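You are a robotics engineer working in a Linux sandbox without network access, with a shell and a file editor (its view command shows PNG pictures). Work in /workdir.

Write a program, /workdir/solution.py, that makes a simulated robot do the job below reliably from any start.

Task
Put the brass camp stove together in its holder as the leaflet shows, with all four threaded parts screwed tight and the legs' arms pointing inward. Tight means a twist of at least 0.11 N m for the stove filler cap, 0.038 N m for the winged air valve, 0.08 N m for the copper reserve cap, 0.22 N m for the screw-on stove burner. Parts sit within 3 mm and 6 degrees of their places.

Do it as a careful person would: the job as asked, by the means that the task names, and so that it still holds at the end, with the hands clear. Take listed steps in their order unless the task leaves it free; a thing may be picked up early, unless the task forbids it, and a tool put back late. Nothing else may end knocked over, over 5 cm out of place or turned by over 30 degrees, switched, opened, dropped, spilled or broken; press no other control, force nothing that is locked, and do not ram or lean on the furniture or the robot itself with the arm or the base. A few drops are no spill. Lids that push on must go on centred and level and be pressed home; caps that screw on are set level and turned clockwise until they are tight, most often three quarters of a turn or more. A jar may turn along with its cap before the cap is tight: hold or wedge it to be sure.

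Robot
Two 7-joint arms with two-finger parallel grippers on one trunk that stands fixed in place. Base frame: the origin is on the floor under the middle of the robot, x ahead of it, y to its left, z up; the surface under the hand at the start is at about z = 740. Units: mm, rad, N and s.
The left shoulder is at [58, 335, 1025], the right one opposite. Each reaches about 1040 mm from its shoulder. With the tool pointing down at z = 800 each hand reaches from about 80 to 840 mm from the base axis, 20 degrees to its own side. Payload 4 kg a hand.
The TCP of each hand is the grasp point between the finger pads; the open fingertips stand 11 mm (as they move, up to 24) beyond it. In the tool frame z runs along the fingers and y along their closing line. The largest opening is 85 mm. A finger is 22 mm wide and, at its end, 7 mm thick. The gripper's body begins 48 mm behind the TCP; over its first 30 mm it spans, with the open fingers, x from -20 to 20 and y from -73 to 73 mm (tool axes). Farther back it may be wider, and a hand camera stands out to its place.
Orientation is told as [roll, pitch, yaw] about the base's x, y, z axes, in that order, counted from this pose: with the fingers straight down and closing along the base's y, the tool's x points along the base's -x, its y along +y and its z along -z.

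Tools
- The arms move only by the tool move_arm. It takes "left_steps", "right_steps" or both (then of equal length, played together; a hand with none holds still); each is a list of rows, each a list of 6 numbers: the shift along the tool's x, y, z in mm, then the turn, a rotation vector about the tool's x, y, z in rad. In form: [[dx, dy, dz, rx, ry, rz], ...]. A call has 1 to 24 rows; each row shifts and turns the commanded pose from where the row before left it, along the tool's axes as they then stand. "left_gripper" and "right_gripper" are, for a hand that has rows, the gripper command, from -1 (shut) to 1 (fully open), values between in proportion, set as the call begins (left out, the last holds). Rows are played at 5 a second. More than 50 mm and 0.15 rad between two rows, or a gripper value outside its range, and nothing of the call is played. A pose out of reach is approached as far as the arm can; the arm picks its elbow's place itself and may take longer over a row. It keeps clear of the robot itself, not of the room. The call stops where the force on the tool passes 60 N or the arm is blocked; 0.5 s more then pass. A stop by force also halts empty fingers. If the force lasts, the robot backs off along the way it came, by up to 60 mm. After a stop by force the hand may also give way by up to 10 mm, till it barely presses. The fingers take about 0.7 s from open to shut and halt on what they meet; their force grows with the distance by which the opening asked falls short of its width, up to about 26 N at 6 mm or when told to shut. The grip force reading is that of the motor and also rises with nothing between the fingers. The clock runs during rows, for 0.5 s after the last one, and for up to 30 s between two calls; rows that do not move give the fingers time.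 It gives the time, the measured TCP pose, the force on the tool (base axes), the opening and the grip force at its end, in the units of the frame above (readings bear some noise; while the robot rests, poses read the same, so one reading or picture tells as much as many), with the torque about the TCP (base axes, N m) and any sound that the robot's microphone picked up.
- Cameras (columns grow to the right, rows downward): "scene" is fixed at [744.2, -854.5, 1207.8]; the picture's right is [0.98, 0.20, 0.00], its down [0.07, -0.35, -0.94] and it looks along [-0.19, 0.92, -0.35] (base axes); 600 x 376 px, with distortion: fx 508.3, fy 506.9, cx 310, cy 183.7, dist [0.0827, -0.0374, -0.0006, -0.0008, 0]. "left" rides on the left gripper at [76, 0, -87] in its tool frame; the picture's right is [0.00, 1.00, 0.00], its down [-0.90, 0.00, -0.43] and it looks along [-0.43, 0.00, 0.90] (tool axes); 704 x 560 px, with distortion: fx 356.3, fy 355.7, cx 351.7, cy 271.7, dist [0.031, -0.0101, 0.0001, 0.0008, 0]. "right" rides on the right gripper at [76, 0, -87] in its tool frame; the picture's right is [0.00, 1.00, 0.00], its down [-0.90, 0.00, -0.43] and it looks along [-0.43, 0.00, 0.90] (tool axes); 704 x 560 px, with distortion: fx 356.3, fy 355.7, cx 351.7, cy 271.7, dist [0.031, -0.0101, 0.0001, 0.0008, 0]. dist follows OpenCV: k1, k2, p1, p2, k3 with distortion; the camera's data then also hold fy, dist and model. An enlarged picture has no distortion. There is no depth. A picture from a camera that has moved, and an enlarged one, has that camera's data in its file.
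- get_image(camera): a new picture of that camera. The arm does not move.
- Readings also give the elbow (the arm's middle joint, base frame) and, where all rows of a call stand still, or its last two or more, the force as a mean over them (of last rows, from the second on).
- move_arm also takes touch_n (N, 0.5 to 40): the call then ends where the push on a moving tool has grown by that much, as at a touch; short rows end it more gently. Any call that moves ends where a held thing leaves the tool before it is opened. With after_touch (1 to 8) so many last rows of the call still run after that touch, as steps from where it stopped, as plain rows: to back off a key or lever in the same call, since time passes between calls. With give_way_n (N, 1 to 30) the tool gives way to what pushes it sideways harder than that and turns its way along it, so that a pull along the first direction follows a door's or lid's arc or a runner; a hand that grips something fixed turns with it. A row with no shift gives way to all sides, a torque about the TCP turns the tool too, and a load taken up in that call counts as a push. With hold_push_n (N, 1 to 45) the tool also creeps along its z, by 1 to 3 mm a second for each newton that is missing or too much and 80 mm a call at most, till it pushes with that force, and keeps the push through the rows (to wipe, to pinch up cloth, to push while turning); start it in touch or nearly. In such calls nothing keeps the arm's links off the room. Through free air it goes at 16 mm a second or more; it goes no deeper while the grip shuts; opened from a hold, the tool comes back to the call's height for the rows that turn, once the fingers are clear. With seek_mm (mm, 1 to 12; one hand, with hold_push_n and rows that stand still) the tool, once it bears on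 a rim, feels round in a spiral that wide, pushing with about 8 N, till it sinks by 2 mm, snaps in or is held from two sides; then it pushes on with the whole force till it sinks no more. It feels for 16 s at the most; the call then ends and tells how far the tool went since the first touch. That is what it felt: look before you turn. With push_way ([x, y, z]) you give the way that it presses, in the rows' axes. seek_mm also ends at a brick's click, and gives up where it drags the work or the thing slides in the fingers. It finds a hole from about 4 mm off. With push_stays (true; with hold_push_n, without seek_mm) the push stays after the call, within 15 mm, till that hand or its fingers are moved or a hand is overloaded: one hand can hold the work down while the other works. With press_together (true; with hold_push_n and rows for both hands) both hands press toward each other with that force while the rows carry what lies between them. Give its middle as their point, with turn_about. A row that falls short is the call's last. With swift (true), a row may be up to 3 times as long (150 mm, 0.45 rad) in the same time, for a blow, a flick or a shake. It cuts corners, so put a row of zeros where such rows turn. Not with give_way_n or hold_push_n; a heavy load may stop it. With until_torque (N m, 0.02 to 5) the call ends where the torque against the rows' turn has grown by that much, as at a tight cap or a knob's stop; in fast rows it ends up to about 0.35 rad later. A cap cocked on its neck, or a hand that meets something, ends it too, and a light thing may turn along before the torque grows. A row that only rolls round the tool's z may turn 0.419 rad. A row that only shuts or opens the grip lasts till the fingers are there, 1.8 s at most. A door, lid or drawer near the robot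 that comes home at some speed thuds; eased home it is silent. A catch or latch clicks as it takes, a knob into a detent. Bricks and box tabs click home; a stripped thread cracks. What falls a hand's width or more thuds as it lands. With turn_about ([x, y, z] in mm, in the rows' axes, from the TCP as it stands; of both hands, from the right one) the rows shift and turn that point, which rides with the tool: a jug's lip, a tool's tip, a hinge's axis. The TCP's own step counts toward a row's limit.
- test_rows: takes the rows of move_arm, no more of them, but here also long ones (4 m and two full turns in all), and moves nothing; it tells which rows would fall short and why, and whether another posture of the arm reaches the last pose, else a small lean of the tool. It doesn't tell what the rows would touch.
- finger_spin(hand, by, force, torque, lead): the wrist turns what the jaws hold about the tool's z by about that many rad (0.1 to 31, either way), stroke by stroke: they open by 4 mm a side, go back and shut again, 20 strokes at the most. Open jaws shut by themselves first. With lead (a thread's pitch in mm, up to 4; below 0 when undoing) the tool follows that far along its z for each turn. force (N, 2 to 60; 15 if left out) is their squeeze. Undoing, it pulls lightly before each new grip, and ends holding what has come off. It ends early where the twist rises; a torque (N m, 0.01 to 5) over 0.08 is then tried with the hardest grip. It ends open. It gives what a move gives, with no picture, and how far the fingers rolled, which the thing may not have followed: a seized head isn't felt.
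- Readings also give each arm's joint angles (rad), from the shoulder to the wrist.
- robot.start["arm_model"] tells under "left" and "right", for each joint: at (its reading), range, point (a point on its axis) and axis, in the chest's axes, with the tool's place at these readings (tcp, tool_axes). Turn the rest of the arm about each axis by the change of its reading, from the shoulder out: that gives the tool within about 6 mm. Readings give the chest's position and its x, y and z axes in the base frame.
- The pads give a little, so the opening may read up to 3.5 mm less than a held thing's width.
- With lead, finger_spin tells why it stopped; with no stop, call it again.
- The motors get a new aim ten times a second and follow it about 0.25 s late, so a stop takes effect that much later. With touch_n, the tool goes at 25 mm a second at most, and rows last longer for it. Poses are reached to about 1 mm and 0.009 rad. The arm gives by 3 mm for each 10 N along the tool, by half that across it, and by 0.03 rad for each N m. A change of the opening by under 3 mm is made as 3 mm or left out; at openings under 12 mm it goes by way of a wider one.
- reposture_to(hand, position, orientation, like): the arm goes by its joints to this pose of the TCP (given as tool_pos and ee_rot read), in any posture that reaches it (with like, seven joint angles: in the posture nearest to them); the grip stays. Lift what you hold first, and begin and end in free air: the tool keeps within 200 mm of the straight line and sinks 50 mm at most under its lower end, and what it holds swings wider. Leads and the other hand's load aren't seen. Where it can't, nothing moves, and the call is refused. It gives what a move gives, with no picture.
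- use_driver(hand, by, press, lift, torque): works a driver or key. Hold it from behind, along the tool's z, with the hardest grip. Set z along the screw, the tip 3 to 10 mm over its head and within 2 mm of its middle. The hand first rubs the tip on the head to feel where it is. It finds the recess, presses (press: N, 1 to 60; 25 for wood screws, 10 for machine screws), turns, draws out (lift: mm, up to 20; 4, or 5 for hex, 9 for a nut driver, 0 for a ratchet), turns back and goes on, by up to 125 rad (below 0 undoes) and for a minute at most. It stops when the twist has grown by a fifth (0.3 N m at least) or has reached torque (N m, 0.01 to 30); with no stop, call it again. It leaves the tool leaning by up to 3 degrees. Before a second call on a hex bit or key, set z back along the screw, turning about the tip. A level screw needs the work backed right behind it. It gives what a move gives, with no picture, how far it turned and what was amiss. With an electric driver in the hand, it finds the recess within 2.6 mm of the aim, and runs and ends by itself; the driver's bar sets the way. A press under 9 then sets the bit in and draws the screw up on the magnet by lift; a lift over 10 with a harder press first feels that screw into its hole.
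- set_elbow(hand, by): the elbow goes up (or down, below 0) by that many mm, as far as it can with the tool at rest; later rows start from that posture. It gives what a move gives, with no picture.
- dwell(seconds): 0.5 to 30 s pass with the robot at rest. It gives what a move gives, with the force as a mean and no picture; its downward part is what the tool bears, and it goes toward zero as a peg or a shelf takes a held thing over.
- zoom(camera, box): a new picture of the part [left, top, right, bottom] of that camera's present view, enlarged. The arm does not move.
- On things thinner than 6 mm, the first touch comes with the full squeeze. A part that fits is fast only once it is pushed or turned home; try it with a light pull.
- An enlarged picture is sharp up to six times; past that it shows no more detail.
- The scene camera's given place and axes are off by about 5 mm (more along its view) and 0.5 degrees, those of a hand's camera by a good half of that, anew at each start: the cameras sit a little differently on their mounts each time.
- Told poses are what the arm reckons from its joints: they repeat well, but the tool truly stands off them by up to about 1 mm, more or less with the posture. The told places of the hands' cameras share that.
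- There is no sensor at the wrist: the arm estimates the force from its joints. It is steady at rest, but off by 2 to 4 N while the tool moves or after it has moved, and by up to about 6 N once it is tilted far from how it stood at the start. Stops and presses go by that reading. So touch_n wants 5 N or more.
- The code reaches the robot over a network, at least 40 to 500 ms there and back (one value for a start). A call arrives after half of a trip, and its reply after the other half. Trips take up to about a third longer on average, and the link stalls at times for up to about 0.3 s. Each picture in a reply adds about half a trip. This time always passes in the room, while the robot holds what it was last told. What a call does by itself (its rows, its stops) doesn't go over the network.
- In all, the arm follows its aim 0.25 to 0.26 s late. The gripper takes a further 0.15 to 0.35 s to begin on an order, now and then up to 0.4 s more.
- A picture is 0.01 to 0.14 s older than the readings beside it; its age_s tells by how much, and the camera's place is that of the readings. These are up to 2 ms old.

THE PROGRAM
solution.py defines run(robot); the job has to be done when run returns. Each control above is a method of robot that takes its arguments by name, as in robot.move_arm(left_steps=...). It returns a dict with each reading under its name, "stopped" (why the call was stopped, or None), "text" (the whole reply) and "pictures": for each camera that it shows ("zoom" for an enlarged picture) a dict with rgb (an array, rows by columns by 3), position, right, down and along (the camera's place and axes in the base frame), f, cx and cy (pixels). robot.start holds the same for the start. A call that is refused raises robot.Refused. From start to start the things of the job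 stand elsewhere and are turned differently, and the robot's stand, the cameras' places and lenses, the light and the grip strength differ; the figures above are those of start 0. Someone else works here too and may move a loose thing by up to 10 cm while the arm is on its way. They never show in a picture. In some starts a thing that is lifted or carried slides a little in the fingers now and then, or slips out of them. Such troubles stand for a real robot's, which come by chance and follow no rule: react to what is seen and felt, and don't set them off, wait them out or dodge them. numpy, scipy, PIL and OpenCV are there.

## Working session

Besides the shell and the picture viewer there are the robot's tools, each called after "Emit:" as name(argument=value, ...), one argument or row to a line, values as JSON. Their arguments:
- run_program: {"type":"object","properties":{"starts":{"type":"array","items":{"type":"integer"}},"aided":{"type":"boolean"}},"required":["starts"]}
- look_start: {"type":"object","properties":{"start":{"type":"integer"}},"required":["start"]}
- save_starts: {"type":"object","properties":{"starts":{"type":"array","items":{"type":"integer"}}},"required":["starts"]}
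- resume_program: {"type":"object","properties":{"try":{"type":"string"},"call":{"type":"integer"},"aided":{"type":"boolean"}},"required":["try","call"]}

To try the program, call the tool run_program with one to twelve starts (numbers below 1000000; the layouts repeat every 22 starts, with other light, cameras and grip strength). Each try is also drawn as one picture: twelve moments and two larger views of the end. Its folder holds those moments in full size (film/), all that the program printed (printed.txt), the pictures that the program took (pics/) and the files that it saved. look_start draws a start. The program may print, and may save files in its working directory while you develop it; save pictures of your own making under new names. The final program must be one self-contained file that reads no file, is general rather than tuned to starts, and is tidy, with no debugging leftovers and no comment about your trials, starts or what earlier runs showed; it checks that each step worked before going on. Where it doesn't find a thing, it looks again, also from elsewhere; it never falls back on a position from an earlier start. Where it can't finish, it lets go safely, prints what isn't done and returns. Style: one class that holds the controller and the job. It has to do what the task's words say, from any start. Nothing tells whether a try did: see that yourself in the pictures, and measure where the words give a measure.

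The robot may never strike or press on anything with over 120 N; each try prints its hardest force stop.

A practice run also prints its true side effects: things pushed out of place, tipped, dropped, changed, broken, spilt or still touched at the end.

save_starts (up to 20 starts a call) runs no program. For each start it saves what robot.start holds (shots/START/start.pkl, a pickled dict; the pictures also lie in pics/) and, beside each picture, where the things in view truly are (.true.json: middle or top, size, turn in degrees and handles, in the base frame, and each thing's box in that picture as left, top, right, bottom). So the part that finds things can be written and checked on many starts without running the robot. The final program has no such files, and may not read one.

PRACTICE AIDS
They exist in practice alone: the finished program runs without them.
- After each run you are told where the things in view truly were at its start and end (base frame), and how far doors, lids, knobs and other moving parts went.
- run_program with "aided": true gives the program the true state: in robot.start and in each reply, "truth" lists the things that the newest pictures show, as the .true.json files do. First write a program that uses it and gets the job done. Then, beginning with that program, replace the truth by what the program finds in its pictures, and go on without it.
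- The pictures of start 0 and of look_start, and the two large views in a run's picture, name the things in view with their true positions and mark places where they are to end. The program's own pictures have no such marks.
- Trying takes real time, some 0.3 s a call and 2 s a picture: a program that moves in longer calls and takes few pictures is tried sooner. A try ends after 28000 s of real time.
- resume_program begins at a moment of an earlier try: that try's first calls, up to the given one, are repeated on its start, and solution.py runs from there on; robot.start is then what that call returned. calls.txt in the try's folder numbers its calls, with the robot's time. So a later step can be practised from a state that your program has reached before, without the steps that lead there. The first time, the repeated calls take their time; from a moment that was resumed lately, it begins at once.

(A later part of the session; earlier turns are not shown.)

```bash
cd /workdir; cat src/40_vision.py
```

```text
# ---------------------------------------------------------------- finding shapes in pictures

CELL = 2.5


def make_view(picture, screen=()):
    """A picture ready for measuring; screen holds the solids of the hand that may be in it."""
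    u, _, v = np.linalg.svd(np.c_[picture["right"], picture["down"], picture["along"]])
    told = frame(picture["position"], u @ v)
    levels = [cv2.GaussianBlur(np.log(picture["rgb"].astype(np.float32) + 20), (0, 0), .6)]
    for _ in range(4):
        levels.append(cv2.pyrDown(levels[-1]))
    return Record(told=told, pose=told, levels=levels, maps={}, white=np.zeros(3), screen=screen,
                  f=np.array([picture["f"], picture.get("fy", picture["f"])]),
                  centre=np.array([picture["cx"], picture["cy"]]), bend=picture.get("dist", (0, 0))[:2],
                  size=np.array(picture["rgb"].shape[1::-1]))


def project(view, points):
    p = (points - view.pose[:3, 3]) @ view.pose[:3, :3]
    flat = p[..., :2] / np.maximum(p[..., 2:], 1)
    r2 = np.minimum((flat * flat).sum(-1, keepdims=True), 2)
    return flat * (1 + view.bend[0] * r2 + view.bend[1] * r2 * r2) * view.f + view.centre


def shows(view, points, others=()):
    """Tells for each point whether it lies in the picture with nothing before it."""
    uv = project(view, points)
    seen = ((uv > 3) & (uv < view.size - 4)).all(1)
    if seen.any():
        seen[seen] = ~hidden([*view.screen, *others], points[seen], view.pose[:3, 3])
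    return seen


def pixel_size(view, point):
    return max((point - view.pose[:3, 3]) @ view.pose[:3, 2], 50) / view.f[0]


def level_for(view, point, millimetres):
    return int(np.clip(np.log2(millimetres / pixel_size(view, point)) + .3, 0, 4))


def sample(image, uv):
    grid = uv.reshape(-1, uv.shape[-2], 2).astype(np.float32)
    values = cv2.remap(image, grid, None, cv2.INTER_LINEAR, borderMode=cv2.BORDER_REPLICATE)
    return values.reshape(*uv.shape[:-1], -1)


def in_the_way(view, point, size, solids):
    """Those solids that stand near the line of sight to a thing of this size."""
    line = point + np.linspace(0, 1, 16)[:, None] * unit(view.pose[:3, 3] - point) * 240
    return [s for s in solids if distance([s], line).min() < size + 10]


def visible_outline(thing, pose, view, others):
    points, across = outline(thing, pose, view.pose[:3, 3])
    seen = shows(view, points + unit(view.pose[:3, 3] - points) * 2.5, others) if len(points) else []
    return points[seen], across[seen]


def edges_near(view, points, across, step):
    """Offsets and strengths of the picture's edges on short lines across the given edge points."""
    middle = points.mean(0)
    step = max(step, .75 * pixel_size(view, middle))
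    level = level_for(view, middle, step)
    along = np.cross(unit(view.pose[:3, 3] - points), across)
    k = np.arange(-9, 10)
    uv = project(view, points)
    du, dv = (project(view, points + way * step) - uv for way in (across, along))
    grid = uv[:, None, None] + k[:, None, None] * du[:, None, None] + np.arange(-2, 3)[:, None] * dv[:, None, None]
    values = sample(view.levels[level], grid.reshape(len(points), -1, 2) / 2 ** level)
    values = values.reshape(len(points), len(k), 5, 3).mean(2)
    slope = np.linalg.norm(values[:, 2:] - values[:, :-2], axis=-1)
    a, b, c = slope[:, 1:-3], slope[:, 2:-2], slope[:, 3:-1]
    rise = np.maximum(b - np.minimum(slope[:, :-4], slope[:, 4:]), 0) * ((b >= a) & (b > c))
    offsets = (k[3:-3] + np.clip(.5 * (a - c) / np.minimum(a - 2 * b + c, -1e-6), -.5, .5)) * step
    return offsets, rise ** 2 / (rise ** 2 + .06 ** 2), step


def fit(thing, pose, views, freedom, steps, others=(), axes=np.eye(3), swell=.1):
    """Moves a shape until its edges lie on those in the pictures.

    freedom is how far it may be off: three shifts (mm) and three turns (degrees), in the given axes;
    swell is how much wider or narrower than it is the shape may look.
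    The result tells the share of its edges that were found, and their surplus over those that were not.
    """
    stiff = (np.r_[np.array(freedom) * np.repeat([1, np.pi / 180], 3), swell] + 1e-5) ** -2
    size = np.linalg.norm(thing.points - thing.middle, axis=1).max()
    blocks = [in_the_way(view, apply(pose, thing.middle), size, others) for view in views]
    moved = np.zeros(7)
    for step in steps:
        middle = apply(pose, thing.middle)
        rows = []
        for view, block in zip(views, blocks):
            points, across = visible_outline(thing, pose, view, block)
            if len(points) > 5:
                offsets, strengths, used = edges_near(view, points, across, step)
                rows.append(np.c_[across @ axes, np.cross(points - middle, across) @ axes, np.ones(len(points)),
                                  np.full(len(points), used), offsets, strengths])
        if not rows:
            return Record(pose=pose, share=0.0, surplus=0.0, count=0)
        rates, used, offsets, strengths = np.split(np.vstack(rows), [7, 8, 21], axis=1)
        change = np.zeros(7)
        for width in (2.4, 1.8, 1.4, 1.1, 1.0):
            pull = strengths * np.exp(-.5 * ((offsets - (rates @ change)[:, None]) / (width * used)) ** 2)
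            total = pull.sum(1)
            weight = total / (total + .15) / (4 * used[:, 0] ** 2)
            aim = (pull * offsets).sum(1) / (total + 1e-9)
            change = np.linalg.solve(rates.T @ (rates * weight[:, None]) + np.diag(stiff),
                                     rates.T @ (weight * aim) - stiff * moved)
        moved[:6] += change[:6]
        turn = Rotation.from_rotvec(axes @ change[3:6]).as_matrix()
        pose = frame(middle + axes @ change[:3], turn) @ frame(-middle) @ pose
    found = pull.max(1)
    return Record(pose=pose, share=float(found.mean()), surplus=float((found - .4).sum()), count=len(found))


def edge_maps(view, level):
    """For eight directions, how much each pixel looks like an edge across that direction."""
    if level not in view.maps:
        gx, gy = (cv2.Sobel(view.levels[level], -1, *order) / 4 for order in ((1, 0), (0, 1)))
        xx, xy, yy = (gx * gx).sum(2), (gx * gy).sum(2), (gy * gy).sum(2)
        power = xx + yy + 1e-9
        maps = [((xx * c * c + 2 * xy * c * s + yy * s * s) / power) ** 4 * power / (power + .12 ** 2)
                for c, s in ((np.cos(at), np.sin(at)) for at in np.arange(8) * np.pi / 8)]
        view.maps[level] = np.pad(255 * np.array(maps), ((0, 0), (1, 1), (1, 1)), constant_values=50).astype(np.uint8)
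    return view.maps[level]


def search(thing, poses, shifts, views, grain, others=(), keep=4):
    """Tries each pose with each shift and gives the best few; grain is the spacing of the shifts."""
    middle = apply(poses[0], thing.middle) + shifts.mean(0)
    size = np.linalg.norm(thing.points - thing.middle, axis=1).max()
    blocks = [in_the_way(view, middle, size, others) for view in views]
    ranked = []
    for pose in poses:
        total, weight = np.zeros(len(shifts)), .3
        for view, block in zip(views, blocks):
            points, across = outline(thing, pose, view.pose[:3, 3])
            every = max(1, len(points) // 70)
            points, across = points[::every], across[::every]
            seen = shows(view, points + unit(view.pose[:3, 3] - points) * (2.5 + 2 * grain), block)
            if seen.sum() < 6:
                continue
            points, across = points[seen], across[seen]
            level = level_for(view, middle, grain * .7)
            maps = edge_maps(view, level)
            way = project(view, points + across) - project(view, points)
            bins = np.round(np.arctan2(way[:, 1], way[:, 0]) * 8 / np.pi).astype(int) % 8
            uv = np.clip(project(view, points + shifts[:, None]) / 2 ** level + 1.5, 0,
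                         np.array(maps.shape[:0:-1]) - 1).astype(int)
            total += maps[bins, uv[..., 1], uv[..., 0]].sum(1) / 255 / len(seen)
            weight += seen.mean()
        ranked.append((total.max() / weight, shifted(pose, shifts[total.argmax()])))
    ranked.sort(key=lambda entry: -entry[0])
    return [Record(pose=pose, share=share) for share, pose in ranked[:keep]]


def colours(view, points, millimetres):
    """Log colours at the points, with the camera's cast taken out."""
    level = level_for(view, points.mean(0), millimetres)
    uv = project(view, points) / 2 ** level
    rows = np.resize(uv, (-(-len(uv) // 500), 500, 2))
    return sample(view.levels[level], rows).reshape(-1, 3)[:len(uv)] - view.white


def greyest(logs):
    """The middle colour of the greyer half of these."""
    strength = np.linalg.norm(logs - logs.mean(1, keepdims=True), axis=1)
    return np.median(logs[strength <= np.median(strength)], axis=0)


def likeness(colour, logs):
    """How well log colours, counted from the table's grey, suit a material: from 0 to 1."""
    def above(value, limit, soft):
        return 1 / (1 + np.exp(np.clip((limit - value) / soft, -30, 30)))

    red, yellow, light = logs[:, 0] - logs[:, 1], logs[:, 1] - logs[:, 2], logs.mean(1)
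    gold, warmth = yellow - 1.5 * red, red + yellow
    return {"brass": lambda: above(gold, .12, .025) * above(yellow, .25, .04),
            "copper": lambda: above(-gold, .2, .03) * above(red, .2, .03),
            "black": lambda: above(-light, .45, .06) * above(-warmth, -.15, .04),
            "steel": lambda: above(-abs(gold), -.16, .025) * above(-warmth, -.55, .06),
            "wood": lambda: above(warmth, .22, .04) * above(-abs(gold), -.14, .025),
            "green": lambda: above(-red, .15, .03),
            "paper": lambda: above(light, .12, .04) * above(-warmth, -.18, .04)}[colour]()


def vote(colour, points, views, millimetres, others=()):
    """How well each point shows a material in those pictures that see it, and how many do."""
    total, count = np.zeros(len(points)), np.zeros(len(points))
    for view in views:
        seen = shows(view, points, others)
        if seen.any():
            total[seen] += likeness(colour, colours(view, points[seen], millimetres))
            count += seen
    return total, count


def tint(thing, colour, pose, views, others=()):
    """The share of a thing that shows its colour."""
    total, count = vote(colour, apply(pose, thing.core), views, 1, others)
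    return total.sum() / (count.sum() + 3)


def peaks(scores, places, apart, count):
    """Indices of the best places that lie so far apart."""
    scores, found = scores.copy(), []
    while len(found) < count and scores.max(initial=0) > 0:
        found.append(scores.argmax())
        scores[np.linalg.norm(places - places[found[-1]], axis=1) < apart] = 0
    return found


def find_large(thing, colour, base, views, others=(), tries=5):
    """A thing that stands level with its origin at this height, anywhere before the robot."""
    xs, ys = np.arange(100, 1200, 10.0), np.arange(-650, 650, 10.0)
    places, maps = lattice(xs, ys), {}
    layers = np.round(thing.core[:, 2] / 25) * 25
    for layer in set(layers):
        points = places + Z * (base + layer)
        total, count = vote(colour, points, views, 6, others)
        maps[layer] = (total / (count + 1) * (distance(others, points) > 0)).reshape(len(xs), -1)
    scores = []
    for yaw in range(0, 360, 10):
        cells = np.round(apply(turned(Z, yaw), thing.core)[:, :2] / 10).astype(int)
        scores.append(sum(np.roll(maps[layer], -cell, (0, 1)) for layer, cell in zip(layers, cells)).ravel())
    found, scores = [], np.array(scores)
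    for at in peaks(scores.max(0), places, 80, tries):
        poses = [frame(places[at] + Z * base) @ turned(Z, yaw) for yaw in range(0, 360, 6)]
        found += search(thing, poses, lattice(spread(66, 6), spread(66, 6)), views, 7, others, 3)
    fits = [fit(thing, each.pose, views, (12, 12, 0, 0, 0, 6), (4, 3, 2, 1.5, 1.5), others) for each in found]
    for each in fits:
        each.score = each.share * each.count / (each.count + len(thing.edges) / 4) \
            * tint(thing, colour, each.pose, views, others) ** .5
    return sorted(fits, key=lambda each: -each.score)


def calibrate(views, body):
    """The body's pose and how a camera sits on its mount, from its pictures of the body from many sides."""
    marks = lattice((-60, 60), (-60, 60), (50, 90))
    fits = [fit(BODY, body, [view], (6, 6, 6, 1, 1, 2), (2.5, 1.8, 1.2, .8, .5, .4, .3)) for view in views]
    seen = [project(view, apply(found.pose, marks)) for view, found in zip(views, fits)]

    def unpack(x):
        mount = frame(x[3:6], Rotation.from_rotvec(x[6:] / 500).as_matrix())
        for view in views:
            view.pose = view.told @ mount
        return shifted(body, (*x[:2], 0)) @ turned(Z, x[2]), mount

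    def misses(x):
        points = apply(unpack(x)[0], marks)
        return np.concatenate([x[3:] / 6] + [(project(view, points) - uv).ravel() * pixel_size(view, points[0])
                                             * found.share for view, found, uv in zip(views, fits, seen)])

    return unpack(optimize.least_squares(misses, np.zeros(9), loss="soft_l1", f_scale=.5).x)


def lying(kind, rests, step):
    """Turns that tilt and roll a part as listed and point it every way, about step degrees apart."""
    turns = []
    for tilt, roll in rests:
        count = int(360 * np.sin(np.radians(tilt)) / step)
        ways = np.arange(count) * 360 / count if count else kind.looks
        turns += [turned(Z, way) @ turned(Y, tilt) @ turned(Z, roll) @ frame(-kind.shape.middle) for way in ways]
    return turns


def best_fits(kind, found, views, grain, others):
    """Fits a part from each of these finds; the fits that explain most come first."""
    freedom = [2 * grain] * 3 + [np.degrees(3 * grain / kind.size)] * 3
    fits = [fit(kind.shape, each.pose, views, freedom, grain * np.array([.6, .45, .3, .2, .15]), others)
            for each in found]
    for each in fits:
        each.tint = tint(kind.shape, kind.colour, each.pose, views, others)
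        each.score = each.share * each.count / (each.count + len(kind.shape.edges) / 8) * min(1, .2 + 1.3 * each.tint)
    return sorted(fits, key=lambda each: -each.score)


def closest_fit(kind, pose, views, others):
    """The pose of a part in close pictures: as expected if that fits well, else any way it may lie there."""
    found = best_fits(kind, [Record(pose=pose)], views, 2, others)
    shifts = lattice(spread(12, 2), spread(12, 2), spread(6, 2))
    middle = frame(apply(pose, kind.shape.middle))
    leaning = [(tilt, roll) for tilt in np.linspace(0, 180, 9)[1:-1] for roll in (kind.looks if kind is VALVE else [0])]
    for rests, step in ((kind.rests, np.clip(340 / kind.size, 5, 22)), (leaning, 22)):
        if found[0].score < .5:
            poses = [middle @ turn for turn in lying(kind, rests, step)]
            found += best_fits(kind, search(kind.shape, poses, shifts, views, 2, others, 5), views, 2, others)
            found.sort(key=lambda each: -each.score)
    best, lead = found[0], 1
    if kind in (RESERVE, INNER, OUTER, CUP, WINDSHIELD):
        flipped = Record(pose=best.pose @ frame(2 * kind.shape.middle) @ turned(X, 180))
        both = [best, *best_fits(kind, [flipped], views, 2, others)]
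        signs = [right_way_round(kind, each, views, others) for each in both]
        best, lead = both[np.argmax(signs)], np.ptp(signs)
    best.sure = lead > .12
    return best


def right_way_round(kind, found, views, others):
    """How much speaks for a fit of a round part, against the same fit end for end."""
    if kind is CUP:
        return found.share + .04 * found.pose[2, 2]
    if kind is WINDSHIELD:
        return 1.5 * holes_below(found.pose, views, others)
    return mouth_below(kind, found.pose, views, others)


def mouth_below(kind, pose, views, others):
    """How much the pictures speak for a cap's mouth being at the lower end of this pose, not at the upper one."""
    total, out = 0.0, circle(36)
    for view, (z, way) in itertools.product(views, ((0, -1), (2 * kind.shape.middle[2], 1))):
        points = apply(pose, out * kind.shape.solids[0].bore + Z * z)
        sights = unit(view.pose[:3, 3] - points)
        facing = way * sights @ pose[:3, 2]
        seen = (facing > .1) & shows(view, points + way * pose[:3, 2], others)
        if seen.sum() > 5:
            across = unit(np.cross(np.cross(out, Z) @ pose[:3, :3].T, sights))
            offsets, strengths, step = edges_near(view, points[seen], across[seen], .35)
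            rim = (strengths * np.exp(-(offsets / step) ** 2 / 8)).max(1)
            total -= way * facing[seen] @ (rim - .5) / len(points)
    return total


def holes_below(pose, views, others):
    """How much the windshield's wall looks perforated near its lower end."""
    changes = [0.0]
    for view, radius, height in itertools.product(views, (27.2, 29.3), (9, 11, 16, 18)):
        points = apply(pose, circle(120) * radius + Z * height)
        seen = shows(view, points, [*others, *placed(WINDSHIELD.shape.solids, pose)])
        light = colours(view, points, .5).mean(1)
        changes += list(abs(light - np.roll(light, 2))[seen & np.roll(seen, 2)])
    return np.percentile(changes, 85)


def held_fit(kind, tool, in_hand, views, others):
    """The pose of a part between the fingers, where it can only slide and turn along the pads."""
    fine = fit(kind.shape, tool @ in_hand, views, (1, .3, 2, .5, 3, 1), (1.2, .8, .5, .3, .25), others, tool[:3, :3])
    poses = [tool @ turned(Y, pivot) @ in_hand for pivot in spread(24, min(6, 200 / kind.size))]
    shifts = lattice(spread(10, 2), [0], spread(14, 2)) @ tool[:3, :3].T
    slid = [fit(kind.shape, each.pose, views, (3, .3, 3, .5, 5, 1), (1.5, 1, .6, .3, .25), others, tool[:3, :3])
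            for each in search(kind.shape, poses, shifts, views, 2, others, 2)]
    best = max(slid, key=lambda each: each.surplus)
    return best if best.share > max(1.15 * fine.share, .33) and best.surplus > fine.surplus else fine


def squeezed(planned, actual):
    """A part's pose in the hand once the pads have centred it as planned; along the pads it stays as it was."""
    off = np.linalg.inv(planned) @ actual
    planned = planned @ turned(Z, heading(off[:3, 0] + np.cross(off[:3, 1], Z)))
    off = actual @ np.linalg.inv(planned)
    return frame(off[:3, 3] * [1, 0, 1]) @ turned(Y, np.degrees(turn_between(np.eye(4), off)[1])) @ planned


def ground(solids, places):
    """The places, set down on the highest wide top under each."""
    places = np.c_[places[:, :2], np.full(len(places), TABLE)]
    for s in solids:
        if s.radius > 100 and s.pose[2, 2] > .99 and s.z[1] - s.z[0] < 20:
            top = s.pose[2, 3] + s.z[1]
            places[(distance([s], places * [1, 1, 0] + Z * (top - .5)) < 0) & (places[:, 2] < top), 2] = top
    return places


def standing_out(image, mask):
    """How far each cell's colour is from the usual one near it; cells at the mask's rim are not judged."""
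    filled = np.where(mask[..., None], image, np.median(image[mask], axis=0))
    usual = cv2.medianBlur(np.clip(filled * 80 + 128.5, 0, 255).astype(np.uint8), 39) / 80 - 1.6
    return np.where(cv2.erode(mask.astype(np.uint8), np.ones((5, 5))), np.linalg.norm(image - usual, axis=2), np.inf)


def chart(views, middle, reach, solids):
    """A map of the flat tops round a place: what each picture shows there and how much that stands out in all."""
    axis = spread(reach, CELL)
    places = ground(solids, middle + lattice(axis, axis)).reshape(len(axis), -1, 3)
    odd, layers = np.full(places.shape[:2], np.inf), []
    for view in views:
        seen = shows(view, places.reshape(-1, 3) + Z, solids).reshape(odd.shape)
        if seen.any():
            image = np.zeros(places.shape, np.float32)
            image[seen] = colours(view, places[seen], CELL * .7)
            layers.append((seen, image[seen]))
            for top in set(places[seen, 2]):
                odd = np.minimum(odd, standing_out(image, seen & (places[..., 2] == top)))
    return Record(views=views, places=places, layers=layers, odd=np.where(odd < 9, np.clip(odd / .25, 0, 1), .4))


def coloured(area, colour):
    """How well each cell of a chart shows a material."""
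    total, count = np.zeros(area.odd.shape), np.full(area.odd.shape, .3)
    for seen, logs in area.layers:
        total[seen] += likeness(colour, logs)
        count += seen
    return total / count


def heaps(area):
    """Solids round the heaps of green cloth in a charted area."""
    cloth = cv2.morphologyEx((coloured(area, "green") > .55).astype(np.uint8), cv2.MORPH_OPEN, np.ones((5, 5)))
    count, labels = cv2.connectedComponents(cloth)
    patches = [area.places[labels == label, :2] for label in range(1, count)]
    return [prism(cells[spatial.ConvexHull(cells).vertices], TABLE, TABLE + 130) for cells in patches if len(cells) > 200]


def beyond(corners, points):
    """How far each point lies outside the corners' convex outline, seen from above."""
    walls = spatial.ConvexHull(corners[:, :2]).equations
    return (points[..., :2] @ walls[:, :2].T + walls[:, 2]).max(-1)


def footprint(kind, turn):
    """A filter for a chart that answers to a part's outline with nothing round it."""
    axis = spread(kind.size + 16, CELL)
    away = beyond(apply(turn, kind.shape.points), lattice(axis, axis)).reshape(len(axis), -1)
    inside, halo = away < 1, (away > 6) & (away < 14)
    return inside / inside.sum() - .6 * halo / halo.sum()


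def hunt(kind, area, marks, others):
    """The likeliest poses of a part that rests somewhere in a charted area, one for each place."""
    filled = [Record(**{**vars(s), "bore": 0}) for s in others]
    free = np.minimum(*(distance(filled, area.places + Z * height) for height in (7, 16))) > 3
    near_kit = np.interp(beyond(marks, area.places), (60, 140), (1, .4))
    signs = coloured(area, kind.colour) * (.15 + area.odd) * free * near_kit
    turns = lying(kind, kind.rests, np.clip(400 / kind.size, 6, 24))
    turns = [shifted(turn, -Z * apply(turn, kind.shape.points)[:, 2].min()) for turn in turns]
    lure = np.max([cv2.filter2D(signs, -1, footprint(kind, turn)) for turn in turns], axis=0).ravel()
    places, found = area.places.reshape(-1, 3), []
    shifts = lattice(*[spread(min(6 + kind.size / 3, 21), 3)] * 2, (0, 4, 9))
    for at in peaks(lure, places, min(kind.size + 8, 32), 20 if kind.colour == "steel" else 6):
        views = [view for view in area.views if shows(view, places[at, None] + Z * 10)[0]]
        if views and lure[at] > .25 * lure.max():
            poses = [shifted(turn, places[at]) for turn in turns]
            best = best_fits(kind, search(kind.shape, poses, shifts, views, 3, others, 3), views, 3, others)[0]
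            best.promise = best.score * lure[at] ** .5 * (distance(filled, apply(best.pose, kind.shape.core)) > 0).mean()
            found.append(best)
    middles = np.array([apply(each.pose, kind.shape.middle) for each in found])
    return [found[at] for at in peaks(np.array([each.promise for each in found]), middles, 15, 4)]
```

```bash
cd /workdir; sed -n 1,300p src/50_job.py
```

```text
# ---------------------------------------------------------------- the job

class StoveJob:
    """Works with one arm at a time and keeps track of where everything is.

    A step that goes wrong raises RuntimeError; the part is then looked for and tried again.
    """

    def __init__(self, robot):
        self.robot, self.reply = robot, dict(robot.start)
        self.hand, self.still, self.held, self.taken_at = "left", True, None, None
        self.lenses = {camera: make_view(robot.start["pictures"][camera]) for camera in CAMERAS}
        self.mounts = {camera: np.eye(4) for camera in CAMERAS}
        self.offsets = {camera: np.zeros(3) for camera in CAMERAS}
        self.whites = {camera: np.zeros(3) for camera in CAMERAS}
        self.body, self.fixtures, self.marks = None, [], np.zeros((0, 3))
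        self.parts = [Record(kind=kind, seat=kind.seats[ORDER[:i].count(kind)], pose=None, last=None, leads=[],
                             done=False) for i, kind in enumerate(ORDER)]

    # ------------------------------------------------------------ moving

    def call(self, control, **arguments):
        try:
            self.reply.update(getattr(self.robot, control)(**arguments))
        except self.robot.Refused as refusal:
            raise RuntimeError(f"{control} was refused: {refusal}") from refusal
        self.still = control in ("dwell", "zoom")
        if self.held and self.opening() < self.held.width - 4.5:
            part, self.held = self.held, None
            part.pose, part.last = None, self.tool()[:3, 3]
            raise RuntimeError("it slipped in the fingers")
        return self.reply["stopped"]

    def tool(self):
        axes = Rotation.from_euler("xyz", self.reply[self.hand + "_ee_rot"]).as_matrix()
        return frame(self.reply[self.hand + "_tool_pos"] + self.offsets[self.hand], axes) @ POINTING_DOWN

    def opening(self):
        return float(np.clip(self.reply[self.hand + "_finger_gap"], 0, FULL_OPENING))

    def rows(self, rows, **options):
        return self.call("move_arm", **{self.hand + "_steps": np.array(rows, float).tolist()}, **options)

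    def play(self, poses, step=48, **options):
        """Moves from where the tool is through the poses and tells why it stopped, if it did."""
        rows = []
        for start, goal in zip([self.tool(), *poses], poses):
            count = int(max(gap_between(start, goal) / step, np.linalg.norm(turn_between(start, goal)) / .145)) + 1
            way = between(start, goal, count)
            rows += [[*(np.linalg.inv(a) @ b)[:3, 3], *turn_between(a, b)] for a, b in zip(way, way[1:])]
        for first in range(0, len(rows), 24):
            if self.rows(rows[first:first + 24], **options):
                break
        return self.reply["stopped"]

    def settle(self, goal):
        """Takes out what is left between the tool and a pose that it has nearly reached."""
        for _ in range(3):
            if gap_between(self.tool(), goal) < .3 and np.linalg.norm(turn_between(self.tool(), goal)) < .005:
                break
            self.play([goal], 5)

    def grip(self, opening):
        opening = min(opening, FULL_OPENING)
        if abs(opening - self.opening()) > 2:
            self.rows([np.zeros(6)], **{self.hand + "_gripper": 2 * opening / FULL_OPENING - 1})

    def obstacles(self, *but):
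        solids = [*self.fixtures, *(placed(BODY.solids, self.body) if self.body is not None else [])]
        for part in self.parts:
            if part.pose is not None and not any(part is other for other in (self.held, *but)):
                solids += placed(part.kind.shape.solids, part.pose)
        return solids

    def balls(self):
        balls = hand_balls(self.opening())
        return np.vstack([balls, load_balls(self.held.kind, self.held.in_hand)]) if self.held else balls

    def travel(self, goal):
        """Goes to a pose in free air along a way that is clear of everything known."""
        for _ in range(3):
            way = route(self.hand, self.tool(), goal, self.balls(), self.obstacles())
            if way is None:
                raise RuntimeError("no clear way")
            self.play(way)
            if gap_between(self.tool(), goal) < 6 and np.linalg.norm(turn_between(self.tool(), goal)) < .04:
                return
            self.unwind()
        raise RuntimeError("the arm did not get there")

    def unwind(self):
        """Brings an arm that fell short back into the posture that the routes are planned for."""
        self.play([raised(self.hand, self.tool(), 1080)])
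        goal = parking(self.hand)
        self.call("reposture_to", hand=self.hand, position=goal[:3, 3].tolist(),
                  orientation=Rotation.from_matrix((goal @ POINTING_DOWN)[:3, :3]).as_euler("xyz").tolist(),
                  like=posture(self.hand, goal[None]).joints[0].tolist())

    def use(self, hand):
        """Parks the other arm and makes this one the working arm."""
        self.hand = next(other for other in SIDES if other != hand)
        if gap_between(self.tool(), parking(self.hand)) > 30:
            self.travel(parking(self.hand))
        self.hand = hand

    # ------------------------------------------------------------ looking

    def snap(self, camera, box):
        if not self.still:
            self.call("dwell", seconds=.5)
        self.call("zoom", camera=camera, box=[int(round(v)) for v in box])
        view = make_view(self.reply["pictures"]["zoom"], placed(hand_solids(self.opening()), self.tool()))
        view.camera = camera
        return self.corrected(view)

    def corrected(self, view):
        """The picture with what has been learnt about its camera applied."""
        view.pose = shifted(view.told, self.offsets[view.camera]) @ self.mounts[view.camera]
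        view.white = self.whites[view.camera]
        return view

    def look(self, point, radius, camera=None):
        """An enlarged picture of what lies within radius of the point, by the working hand or another camera."""
        camera = camera or self.hand
        lens = self.lenses[camera]
        eye = (self.tool() @ CAMERA if camera == self.hand else lens.told) @ self.mounts[camera]
        p = apply(np.linalg.inv(eye), point)
        half = lens.size * np.clip(radius * lens.f[0] / max(p[2], 50) / lens.size[1], 1 / 12, 1 / 2)
        corner = np.clip(p[:2] / max(p[2], 50) * lens.f + lens.centre - half, 0, lens.size - 2 * half)
        return self.snap(camera, [*corner, *(corner + 2 * half)])

    def side_view(self, pose, kind):
        """The scene camera's picture of the stove and of a part on or over it."""
        top = max(apply(pose, kind.shape.points)[:, 2].max(), self.body[2, 3] + 100)
        return self.look((*self.body[:2, 3], (top + self.body[2, 3]) / 2 + 10), (top - self.body[2, 3]) / 2 + 25, "scene")

    def look_round(self, points, radius, backs, count, but=(), lowest=0, **wishes):
        """Yields pictures of the points from several sides."""
        poses = standpoints(self.hand, points.mean(0), backs, self.balls(), self.obstacles(), lowest)
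        for pose in pick_standpoints(self.hand, poses, self.tool(), points, self.obstacles(*but), count, **wishes):
            self.travel(pose)
            yield self.look(points.mean(0), radius)

    def overview(self, hand):
        """Pictures of the whole table from well above all that stands on it."""
        self.use(hand)
        width, height = self.lenses[hand].size
        for x, pitch, share in ((400, -28, 1), (350, 0, .57), (560, 0, .57), (700, -18, .57)):
            self.travel(attitude(0, pitch, (x, 10 + 160 * SIDES[hand], 1060)))
            for left in sorted({0, 1 - share}):
                yield self.snap(hand, [left * width, 0, (left + share) * width, share * height])

    def scan(self, middles):
        """Pictures of the table round each of these places, from two or three sides."""
        for middle in middles:
            self.use(self.handiest(middle))
            yield from self.look_round(middle + lattice((-80, 0, 80), (-80, 0, 80), [15]), 170, (190, 250, 310),
                                       2 if len(middles) > 1 else 3, lowest=925)

    def calibrate(self, hand):
        """Learns from the stove's body how this hand's camera sits, and tells where this hand finds the body."""
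        self.use(hand)
        points = apply(self.body, [(0, 0, 100), (30, 0, 80), (-30, 0, 80)])
        views = list(self.look_round(points, 105, (110, 170, 260), 4, lowest=925, twist=.8))
        body = self.body
        for _ in range(2):
            body, self.mounts[hand] = calibrate(views, body)
        if fit(BODY, body, views, (1, 1, 1, .2, .2, 1), (.8, .5)).share < .3:
            raise LookupError("the stove's body was not found")
        return body

    def calibrate_scene(self):
        view = self.look(self.body[:3, 3] + Z * 45, 90, "scene")
        seen = search(BODY_IN_HOLDER, [self.body], lattice(spread(30, 2), spread(30, 2)) @ view.pose[:3, :3].T, [view], 2)
        seen = fit(BODY, seen[0].pose, [view], (6, 6, 6, .4, .4, .4), (2, 1.5, 1, .7, .5, .4))
        self.mounts["scene"] = np.linalg.inv(view.told) @ self.body @ np.linalg.inv(seen.pose) @ view.told

    def survey_stove(self):
        """Finds the stove's body and the leaflet, calibrates the cameras and gives the pictures from above."""
        for view in self.lenses.values():
            view.white = greyest(view.levels[3].reshape(-1, 3))
        views = [view for hand in SIDES for view in self.overview(hand)]
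        for view in views:
            view.white = self.lenses[view.camera].white
        every = [*self.lenses.values(), *views]
        self.body = find_large(BODY_IN_HOLDER, "brass", BODY_FOOT, every)[0].pose
        ring = np.array([apply(self.body @ turned(Z, at), (radius, 0, -9))
                         for radius in (130, 160, 190) for at in range(0, 360, 6)])
        for camera, lens in self.lenses.items():
            own = [lens, *(view for view in views if view.camera == camera)]
            greys = [colours(view, ring, 2)[shows(view, ring, self.obstacles())] + view.white for view in own]
            self.whites[camera] = lens.white = greyest(np.vstack(greys))
        every = [*self.lenses.values(), *map(self.corrected, views)]
        leaflet = find_large(LEAFLET, "paper", TABLE, every, self.obstacles(), 6)[0].pose
        self.fixtures = [s for x, y in ((8, -8), (-8, -8)) for s in placed(LEAFLET.solids, leaflet @ frame((x, y, 0)))]
        self.fixtures += placed(HOLDER.solids, self.body)
        bodies = {hand: self.calibrate(hand) for hand in reversed(SIDES)}
        self.body, self.offsets["right"] = bodies["left"], (bodies["left"] - bodies["right"])[:3, 3]
        self.fixtures[-len(HOLDER.solids):] = placed(HOLDER.solids, self.body)
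        self.marks = apply(self.body, HOLDER.points)
        self.calibrate_scene()
        return [self.corrected(view) for view in views if view.f[0] > 1.2 * self.lenses[view.camera].f[0]]

    def survey_board(self, board, fittings, views):
        """Finds a wooden board and which way round it lies."""
        pose = find_large(board, "wood", TABLE, views, self.obstacles())[0].pose
        pose = max(pose, pose @ turned(Z, 180),
                   key=lambda each: fit(fittings, each, views, (2, 2, 0, 0, 0, 1), (1.5, 1, .6)).share)
        self.fixtures += placed(board.solids + fittings.solids, pose)
        self.marks = np.vstack([self.marks, apply(pose, board.points)])
        return pose

    def survey(self):
        """Finds the stove, what stands round it and all the loose parts."""
        views = self.survey_stove()
        rack = self.survey_board(RACK, RACK_FITTINGS, views)
        self.survey_board(BOARD, BOARD_FITTINGS, views)
        area = chart(views, self.body[:3, 3], 470, self.obstacles())
        self.fixtures += heaps(area)
        for part, block in zip([part for part in self.parts if part.kind is LEG], LEG_BLOCKS):
            part.pose = rack @ block
        doubtful = []
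        for kind in (RING, BURNER, CUP, FILLER, RESERVE, VALVE, OUTER, WINDSHIELD, INNER):
            part, found = self.parts[ORDER.index(kind)], hunt(kind, area, self.marks, self.obstacles())
            part.pose, *part.leads = [each.pose for each in found] or [None]
            if not found or (len(found) > 1 and found[1].promise > .75 * found[0].promise):
                doubtful.append(part)
        for part in doubtful:
            self.locate(part)

    def handiest(self, point):
        """The hand that gets at a point best; the working one keeps the turn unless the other is much better."""
        def ease(hand):
            room = posture(hand, attitude(0, 0, point + Z * 60)[None]).span_room[0]
            return min(room, .7) + .45 * (hand == self.hand)
        return max(SIDES, key=ease)

    def inspect(self, part, pose):
        """Looks closely at where a part should be and gives the best fit of it there."""
        kind, middle = part.kind, apply(pose, part.kind.shape.middle)
        self.use(self.handiest(middle))
        points = middle + lattice((-.4, .4), (-.4, .4), [.2]) * kind.size
        views, others, found = [], self.obstacles(part), Record(pose=pose, score=0)
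        for view in self.look_round(points, kind.size + 22, (kind.size + 85, kind.size + 140), 3, [part],
                                    axis=Z if kind is LEG else pose[:3, 2]):
            views.append(view)
            if len(views) > 1:
                found = closest_fit(kind, pose, views, others)
                if found.score > .48 and found.sure:
                    break
        if found.score > .3 and gap_between(found.pose, self.body @ part.seat) < 25:
            views.append(self.side_view(found.pose, kind))
            part.pose = found.pose = fit(kind.shape, found.pose, views, (1, 1, 2, 2, 2, 2), (1, .6, .4, .3), others).pose
            self.refit_body(views)
        return found

    def guesses(self, part):
        """Yields poses in which a part may be: where it was, then what new pictures near and far suggest."""
        if part.pose is not None:
            part.last = part.pose[:3, 3]
            yield part.pose
        elif part.last is not None and np.linalg.norm((part.last - self.body[:3, 3])[:2]) < 110:
            yield self.body @ part.seat
        while part.leads:
            yield part.leads.pop(0)
        everywhere = apply(self.body, lattice((-200, 20, 240), (-150, 90)))
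        for middles, reach in ([] if part.last is None else [([part.last], 200)]) + [(everywhere, 470)]:
            middles = ground([], np.array(middles))
            area = chart(list(self.scan(middles)), middles.mean(0), reach, self.obstacles(part))
            yield from (each.pose for each in hunt(part.kind, area, self.marks, self.obstacles(part)))

    def locate(self, part):
        """Finds out exactly how a part lies."""
        fits = []
        for pose in self.guesses(part):
            part.pose = pose
            fits.append(self.inspect(part, pose))
            if fits[-1].score > .4:
                break
        best = max(fits, key=lambda each: each.score, default=None)
        if best is None or best.score < .3:
            part.pose = None
            raise LookupError(f"the {part.kind.name} was not found")
        part.pose, part.leads = best.pose, []

    def refit_body(self, views):
        """Follows the body, which can shift in its holder, with all that is mounted on it."""
        others = [s for part in self.parts if part.pose is not None for s in placed(
            part.kind.shape.solids, self.tool() @ part.in_hand if part is self.held else part.pose)]
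        found = fit(BODY, self.body, views, (2, 2, 1, .15, .15, 2), (1.5, 1, .6, .4, .3), others)
        if found.share > .2 and found.count > 40:
            moved = found.pose @ np.linalg.inv(self.body)
            self.body = found.pose @ frame(axes=found.pose[:3, :3].T @ turned(Z, heading(found.pose[:3, 0]))[:3, :3])
            for part in self.parts:
                if part.done:
                    part.pose = moved @ part.pose
        return found
```

```bash
cd /workdir; sed -n 300,600p src/50_job.py
```

```text
    def refit_held(self, views):
        """Measures how the held part sits between the fingers."""
        part, tool = self.held, self.tool()
        found = held_fit(part.kind, tool, part.in_hand, views, self.obstacles())
        if found.share > .25:
            part.in_hand = np.linalg.inv(tool) @ found.pose
        return found

    # ------------------------------------------------------------ handling

    def plan(self, part, detour, grudges):
        solids = self.obstacles(part)
        spots = free_spots(part.kind, self.body, self.marks, solids)
        starts = {hand: (self.tool(), grudges[hand]) if hand == self.hand
                  else (attitude(0, 0, part.pose[:3, 3] + Z * 100), grudges[hand] + 8) for hand in SIDES}
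        move = plan_move(part.kind, grounded(part.kind, part.pose, self.fixtures), self.body @ part.seat, spots,
                         solids, starts, detour)
        if move is None:
            raise RuntimeError("there is no way to take hold of it")
        return move

    def reach_for(self, part, tool, opening):
        """Brings the open fingers round a part, after a last look at it, and gives the corrected tool pose."""
        kind = part.kind
        self.grip(min(opening, self.opening()))
        self.travel(tool @ BACK)
        self.grip(opening)
        view = self.look(apply(part.pose, kind.shape.middle), kind.size + 14)
        found = fit(kind.shape, part.pose, [view], (2, 2, .6, .3, .3, 2 * (len(kind.rolls) < 7 or part.pose[2, 2] < .9)),
                    (1.2, .8, .5, .3, .25), self.obstacles(part))
        if found.share < .25 or gap_between(found.pose, part.pose) > 4:
            raise RuntimeError("it is no longer where it was")
        tool, part.pose = found.pose @ np.linalg.inv(part.pose) @ tool, found.pose
        self.play([tool @ frame((0, 0, -30))], 10)
        self.play([tool], 4, touch_n=7)
        if gap_between(self.tool(), tool) > 3:
            self.play([tool @ BACK], 15)
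            raise RuntimeError("the fingers met something on the way to it")
        self.settle(tool)
        return tool

    def pick(self, part, move):
        """Takes hold of a part and lifts it."""
        self.use(move.hand)
        part.pose = grounded(part.kind, part.pose, self.fixtures)
        tool = self.reach_for(part, move.tool, move.width + 2 * move.gap)
        tips = apply(tool, lattice((-11, 11), (-move.width / 2, move.width / 2), [fingertip(move.width)]))
        if move.width < 30 and (tips - ground(self.fixtures, tips))[:, 2].min() < 2 and part.pose[2, 2] < .9:
            if self.play([shifted(tool, -Z * 5)], .7, touch_n=5):
                self.play([shifted(self.tool(), Z * 1.2)])
        self.grip(0)
        if not -4 < self.opening() - move.width < 2:
            self.let_go(move.width + 2 * move.gap)
            raise RuntimeError("the fingers did not close on it as they should")
        part.in_hand = squeezed(np.linalg.inv(move.end) @ move.place, np.linalg.inv(self.tool()) @ part.pose)
        part.width, self.held, self.taken_at = move.width, part, self.tool()
        self.play([shifted(self.tool(), Z * 32)], 10)

    def let_go(self, opening):
        """Opens the fingers and draws them back."""
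        if self.held:
            self.held.pose, self.held = self.tool() @ self.held.in_hand, None
        self.grip(opening)
        self.taken_at = None
        self.play([self.tool() @ BACK], 15)

    def holding(self, move, place):
        """The tool pose that brings the held part to a place, turned about its axis as the move had it."""
        tool = place @ np.linalg.inv(self.held.in_hand)
        if self.held.kind.thread or len(self.held.kind.rolls) > 2 or not move.goal.final:
            rolls = range(0, 360, 3) if self.held.kind.thread and move.goal.final else self.held.kind.rolls
            tools = [place @ turned(Z, roll) @ np.linalg.inv(self.held.in_hand) for roll in rolls]
            tool = min(tools, key=lambda each: np.linalg.norm(turn_between(each, move.end)))
        return tool

    def checked(self, tool, least=-.7):
        """The tool pose, if the hand has room there."""
        if clearance(self.hand, tool[None], hand_balls(self.opening()), self.obstacles())[0] < least:
            raise RuntimeError("the hand has no room the way it holds it")
        return tool

    def set_down(self, tool, opening):
        """Lowers what the fingers hold until it rests, about at this tool pose, and lets go."""
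        self.travel(shifted(tool, Z * 25))
        if not self.play([shifted(tool, Z * 5)], 10, touch_n=7):
            self.play([shifted(tool, -Z * 4)], .8, touch_n=5)
        self.let_go(opening)

    def put_aside(self, move):
        """Sets the held part down on the table, for a better grasp."""
        kind = self.held.kind
        self.travel(shifted(self.holding(move, move.place), Z * 25))
        self.refit_held([self.look(apply(self.tool() @ self.held.in_hand, kind.shape.middle), kind.size + 18)])
        self.set_down(self.checked(self.holding(move, move.place)), move.width + 2 * move.gap)

    def put_on(self, move):
        """Sets the held part on its seat; where it catches on the rim, it feels round for the way in."""
        part, kind = self.held, self.held.kind
        on_body = np.linalg.inv(self.body) @ move.place
        for seek in (3, 4, 6):
            self.travel(shifted(self.holding(move, self.body @ on_body), Z * move.goal.rise))
            pose = self.tool() @ part.in_hand
            views = [self.look((2 * apply(pose, kind.shape.middle) + self.body[:3, 3] + Z * 66) / 3, 75),
                     self.side_view(pose, kind)]
            self.refit_held(views)
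            self.refit_body(views)
            tool = self.checked(self.holding(move, self.body @ on_body))
            above = shifted(tool, Z * (kind.mouth + 3 - on_body[2, 3]))
            if not self.play([above], 10, touch_n=7):
                self.settle(above)
                self.play([shifted(tool, -Z * 3)], 2 if move.goal.rise < 40 else 4, touch_n=5)
            if self.tool()[2, 3] - tool[2, 3] > 2.2:
                self.rows(np.zeros((3, 6)), hold_push_n=8, seek_mm=seek, push_way=(-self.tool()[2, :3]).tolist())
                x, y, z = (self.tool() - tool)[:3, 3]
                tool = shifted(tool, np.array([x, y, 0]) / max(np.hypot(x, y), 1))
                self.play([shifted(tool, Z * (z + .5))], 2)
                self.play([shifted(tool, -Z * 3)], 2, touch_n=5)
            if self.tool()[2, 3] - tool[2, 3] < 3:
                return self.let_go(move.width + 2 * move.gap)
            self.play([shifted(self.tool(), Z * (above[2, 3] + 5 - self.tool()[2, 3]))], 4)
        raise RuntimeError("it does not go onto its seat")

    def straighten(self, part):
        """Pinches the arm of a leg that stands in its socket, which turns it inward, and presses the leg home."""
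        self.use(self.handiest(part.pose[:3, 3]))
        seat = self.body @ part.seat
        above = max(self.misfit(part)[1], 0)
        middle = apply(seat, (19, 0, 115 + above + fingertip(5)))
        tools = np.array([attitude(heading(seat[:3, 0]) + way, 0, middle) for way in (0, 180)])
        tool = tools[np.argmin(effort(self.hand, tools, self.tool()) + 99 * (posture(self.hand, tools).slack < .03))]
        self.grip(28)
        self.travel(tool @ BACK)
        self.play([tool], 5, touch_n=7)
        self.settle(tool)
        self.grip(0)
        self.play([shifted(tool, -Z * (above + 1))], 1.5, touch_n=5)
        self.let_go(24)

    def wrist_twist(self):
        return self.reply[self.hand + "_joint angles"][6] * SIDES[self.hand]

    def twist(self, by, lead=0.0, pace=.25, **options):
        """Rolls the tool clockwise about its own axis; tells how far it got."""
        count, start = int(np.ceil(abs(by) / pace)), heading(self.tool()[:3, 0])
        self.rows([(0, 0, lead * by / count, 0, 0, by / count)] * count, **options)
        rolled = np.radians(start - heading(self.tool()[:3, 0]))
        return (rolled + .5) % (2 * np.pi) - .5

    def regrip(self, centre, opening, turn, period):
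        """Opens, winds the wrist back by turn and as many periods as it can, and shuts again with a light push."""
        self.grip(opening)
        turn -= period * np.floor((self.wrist_twist() + turn + 2.4) / period)
        goal = attitude(heading(-self.tool()[:3, 0]) - np.degrees(turn), 0, centre)
        if abs(turn) > .2:
            self.twist(turn, pace=.4)
        self.play([goal], 5)
        self.grip(0)

    def feels_tight(self, kind, steps):
        """Turns on by small steps and tells whether the twist at the wrist shows a tight thread."""
        most = 0
        for _ in range(steps):
            self.twist(.035 if kind is VALVE else .07, pace=.04)
            most = max(most, self.reply[self.hand + "_moment"][2])
            if most > kind.thread.tight + .3:
                return True
        return kind is not VALVE and most > kind.thread.tight + .08

    def screw(self, part):
        """Turns a part that sits on its thread clockwise and tells whether it got tight.

        The pads slip on a round cap well above the twist asked for. The valve is run down by the ends of
        its wing, where they slip too, and is then tightened by the wing's faces.
        """
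        kind, width, winged = part.kind, part.kind.holds[0].width, part.kind is VALVE
        self.use(self.handiest(part.pose[:3, 3]))
        part.pose = frame(part.pose[:3, 3]) @ turned(Z, heading(part.pose[:3, 0]))
        above, lead = max(self.misfit(part)[1], 0), kind.thread.pitch / (2 * np.pi)
        centre = twisting_centre(self.hand, kind, part.pose, above, self.obstacles(part))
        yaws = heading(part.pose[:3, 1]) + np.array([0, 180]) if winged else ANY_ROLL
        tools = np.array([attitude(yaw, 0, centre) for yaw in yaws])
        arm = posture(self.hand, tools)
        tool = tools[np.argmin(abs(arm.wrist_angles[:, 2] + 1.3) + effort(self.hand, tools, self.tool()) / 4)]
        centre = self.reach_for(part, tool, width + 10)[:3, 3]
        self.grip(0)
        self.rows([(0, 0, 1, 0, 0, 0)])
        rolled, surely_free, doubt = 0, (above + (-1 if winged else .5)) / lead, 1 if winged else 2
        while doubt and rolled < above / lead + 16:
            here = centre - Z * min(rolled * lead + .7, above + .3)
            if self.wrist_twist() > 1.7:
                self.regrip(here, width + 10, 0, np.pi if winged else .1)
            stroke = min(2.4 - self.wrist_twist(), 1.25 if winged else 4.8)
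            if rolled < surely_free:
                rolled += max(self.twist(min(stroke, max(surely_free - rolled, .5)), lead), .3)
            else:
                rolled += max(self.twist(stroke, lead, until_torque=.24), .3)
            flipped = self.opening() < width - 4
            if flipped and not winged:
                break
            if self.reply["stopped"] or flipped:
                if winged:
                    self.regrip(here, width + 10, 0 if flipped else 1.15, np.pi)
                doubt -= self.feels_tight(kind, 4 if not winged else 42 if flipped else 20)
                if winged and doubt:
                    self.regrip(here, width + 10, np.pi / 2, np.pi)
        part.pose = frame(part.pose[:3, 3] - Z * above) @ turned(Z, heading(self.tool()[:3, 0]))
        self.let_go(width + 10)
        return not doubt

    def misfit(self, part):
        """How far a part is from its seat: sideways and upward (mm), tilted and turned (degrees)."""
        off = np.linalg.inv(self.body @ part.seat) @ part.pose
        period = 360 / len(part.kind.rolls) if part.kind in (LEG, RING) else 1e-6
        return (np.linalg.norm(apply(off, part.kind.shape.middle)[:2]), off[2, 3], angle(off[:3, 2], Z),
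                abs((heading(off[:3, 0]) + period / 2) % period - period / 2))

    def seated(self, part):
        aside, above, tilt, turn = self.misfit(part)
        return aside < 2.6 and abs(above) < 2.5 and tilt < 5 and turn < 4.5

    def recover(self):
        """After a setback: sets down what is still between the fingers and draws the hand clear."""
        if self.taken_at is not None and self.opening() > 2:
            try:
                self.set_down(self.taken_at, self.opening() + 10)
            except RuntimeError:
                if self.opening() > 2:
                    self.play([shifted(self.tool(), -Z * (self.tool()[2, 3] - TABLE))], 5, touch_n=5)
        if self.held or self.opening() < 2 or self.reply[self.hand + "_grasp_force"] > 8:
            self.let_go(self.opening() + 12)
        self.taken_at = None

    def mount(self, part):
        """Brings one part onto its seat and tightens it, with a look at it after every move."""
        kind, stood, screwed, grudges = part.kind, 0, 0, dict.fromkeys(SIDES, 0)
        for _ in range(14):
            try:
                self.locate(part)
                aside, above, tilt, _ = self.misfit(part)
                if (screwed > 1 and above < 1.3) if kind.thread else self.seated(part):
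                    part.done = True
                    return
                if screwed > 4:
                    break
                if kind.thread and (screwed or aside < 2.8 and above < kind.thread.run + 2.5 and tilt < 6):
                    screwed += 1 + self.screw(part)
                elif kind is LEG and aside < 6 and above < 18 and tilt < 8:
                    self.straighten(part)
                else:
                    move = self.plan(part, 18 * (1 + 2 * stood), grudges)
                    self.pick(part, move)
                    stood += not move.goal.final and move.place[2, 2] > .9
                    (self.put_on if move.goal.final else self.put_aside)(move)
            except RuntimeError as setback:
                print(f"Setback with the {kind.name}: {setback}.")
                grudges[self.hand] += 6
                self.recover()
        raise LookupError(f"the {kind.name} could not be brought onto its seat")

    def review(self):
        """Looks over the finished stove and notes any outer part that has left its seat."""
        self.use(self.handiest(self.body[:3, 3]))
        points = apply(self.body, lattice((-50, 50), (-50, 50), [175]))
        views = list(self.look_round(points, 125, (150, 210), 2)) + [self.side_view(self.parts[-1].pose, RING)]
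        self.refit_body(views)
        for part in self.parts:
            if part.kind in (WINDSHIELD, LEG, RING):
                found = fit(part.kind.shape, part.pose, views, (2, 2, 2, 2, 2, 3), (1.5, 1, .6, .4), self.obstacles(part))
                part.pose = found.pose
                part.done = found.share > .2 and self.seated(part)

    def withdraw(self):
        """Lets go of everything and parks both arms."""
        try:
            self.recover()
            for hand in SIDES:
                self.use(hand)
        except RuntimeError as setback:
            print(f"The arms could not be parked: {setback}.")

    def run(self):
        try:
            self.survey()
            for part in self.parts:
                self.mount(part)
            self.review()
        except (LookupError, RuntimeError) as trouble:
            print(f"Stopped: {trouble}.")
        self.withdraw()
        missing = [part.kind.name for part in self.parts if not part.done]
        print("Not done: " + ", ".join(missing) + "." if missing else "The stove is put together.")


def run(robot):
    StoveJob(robot).run()
```

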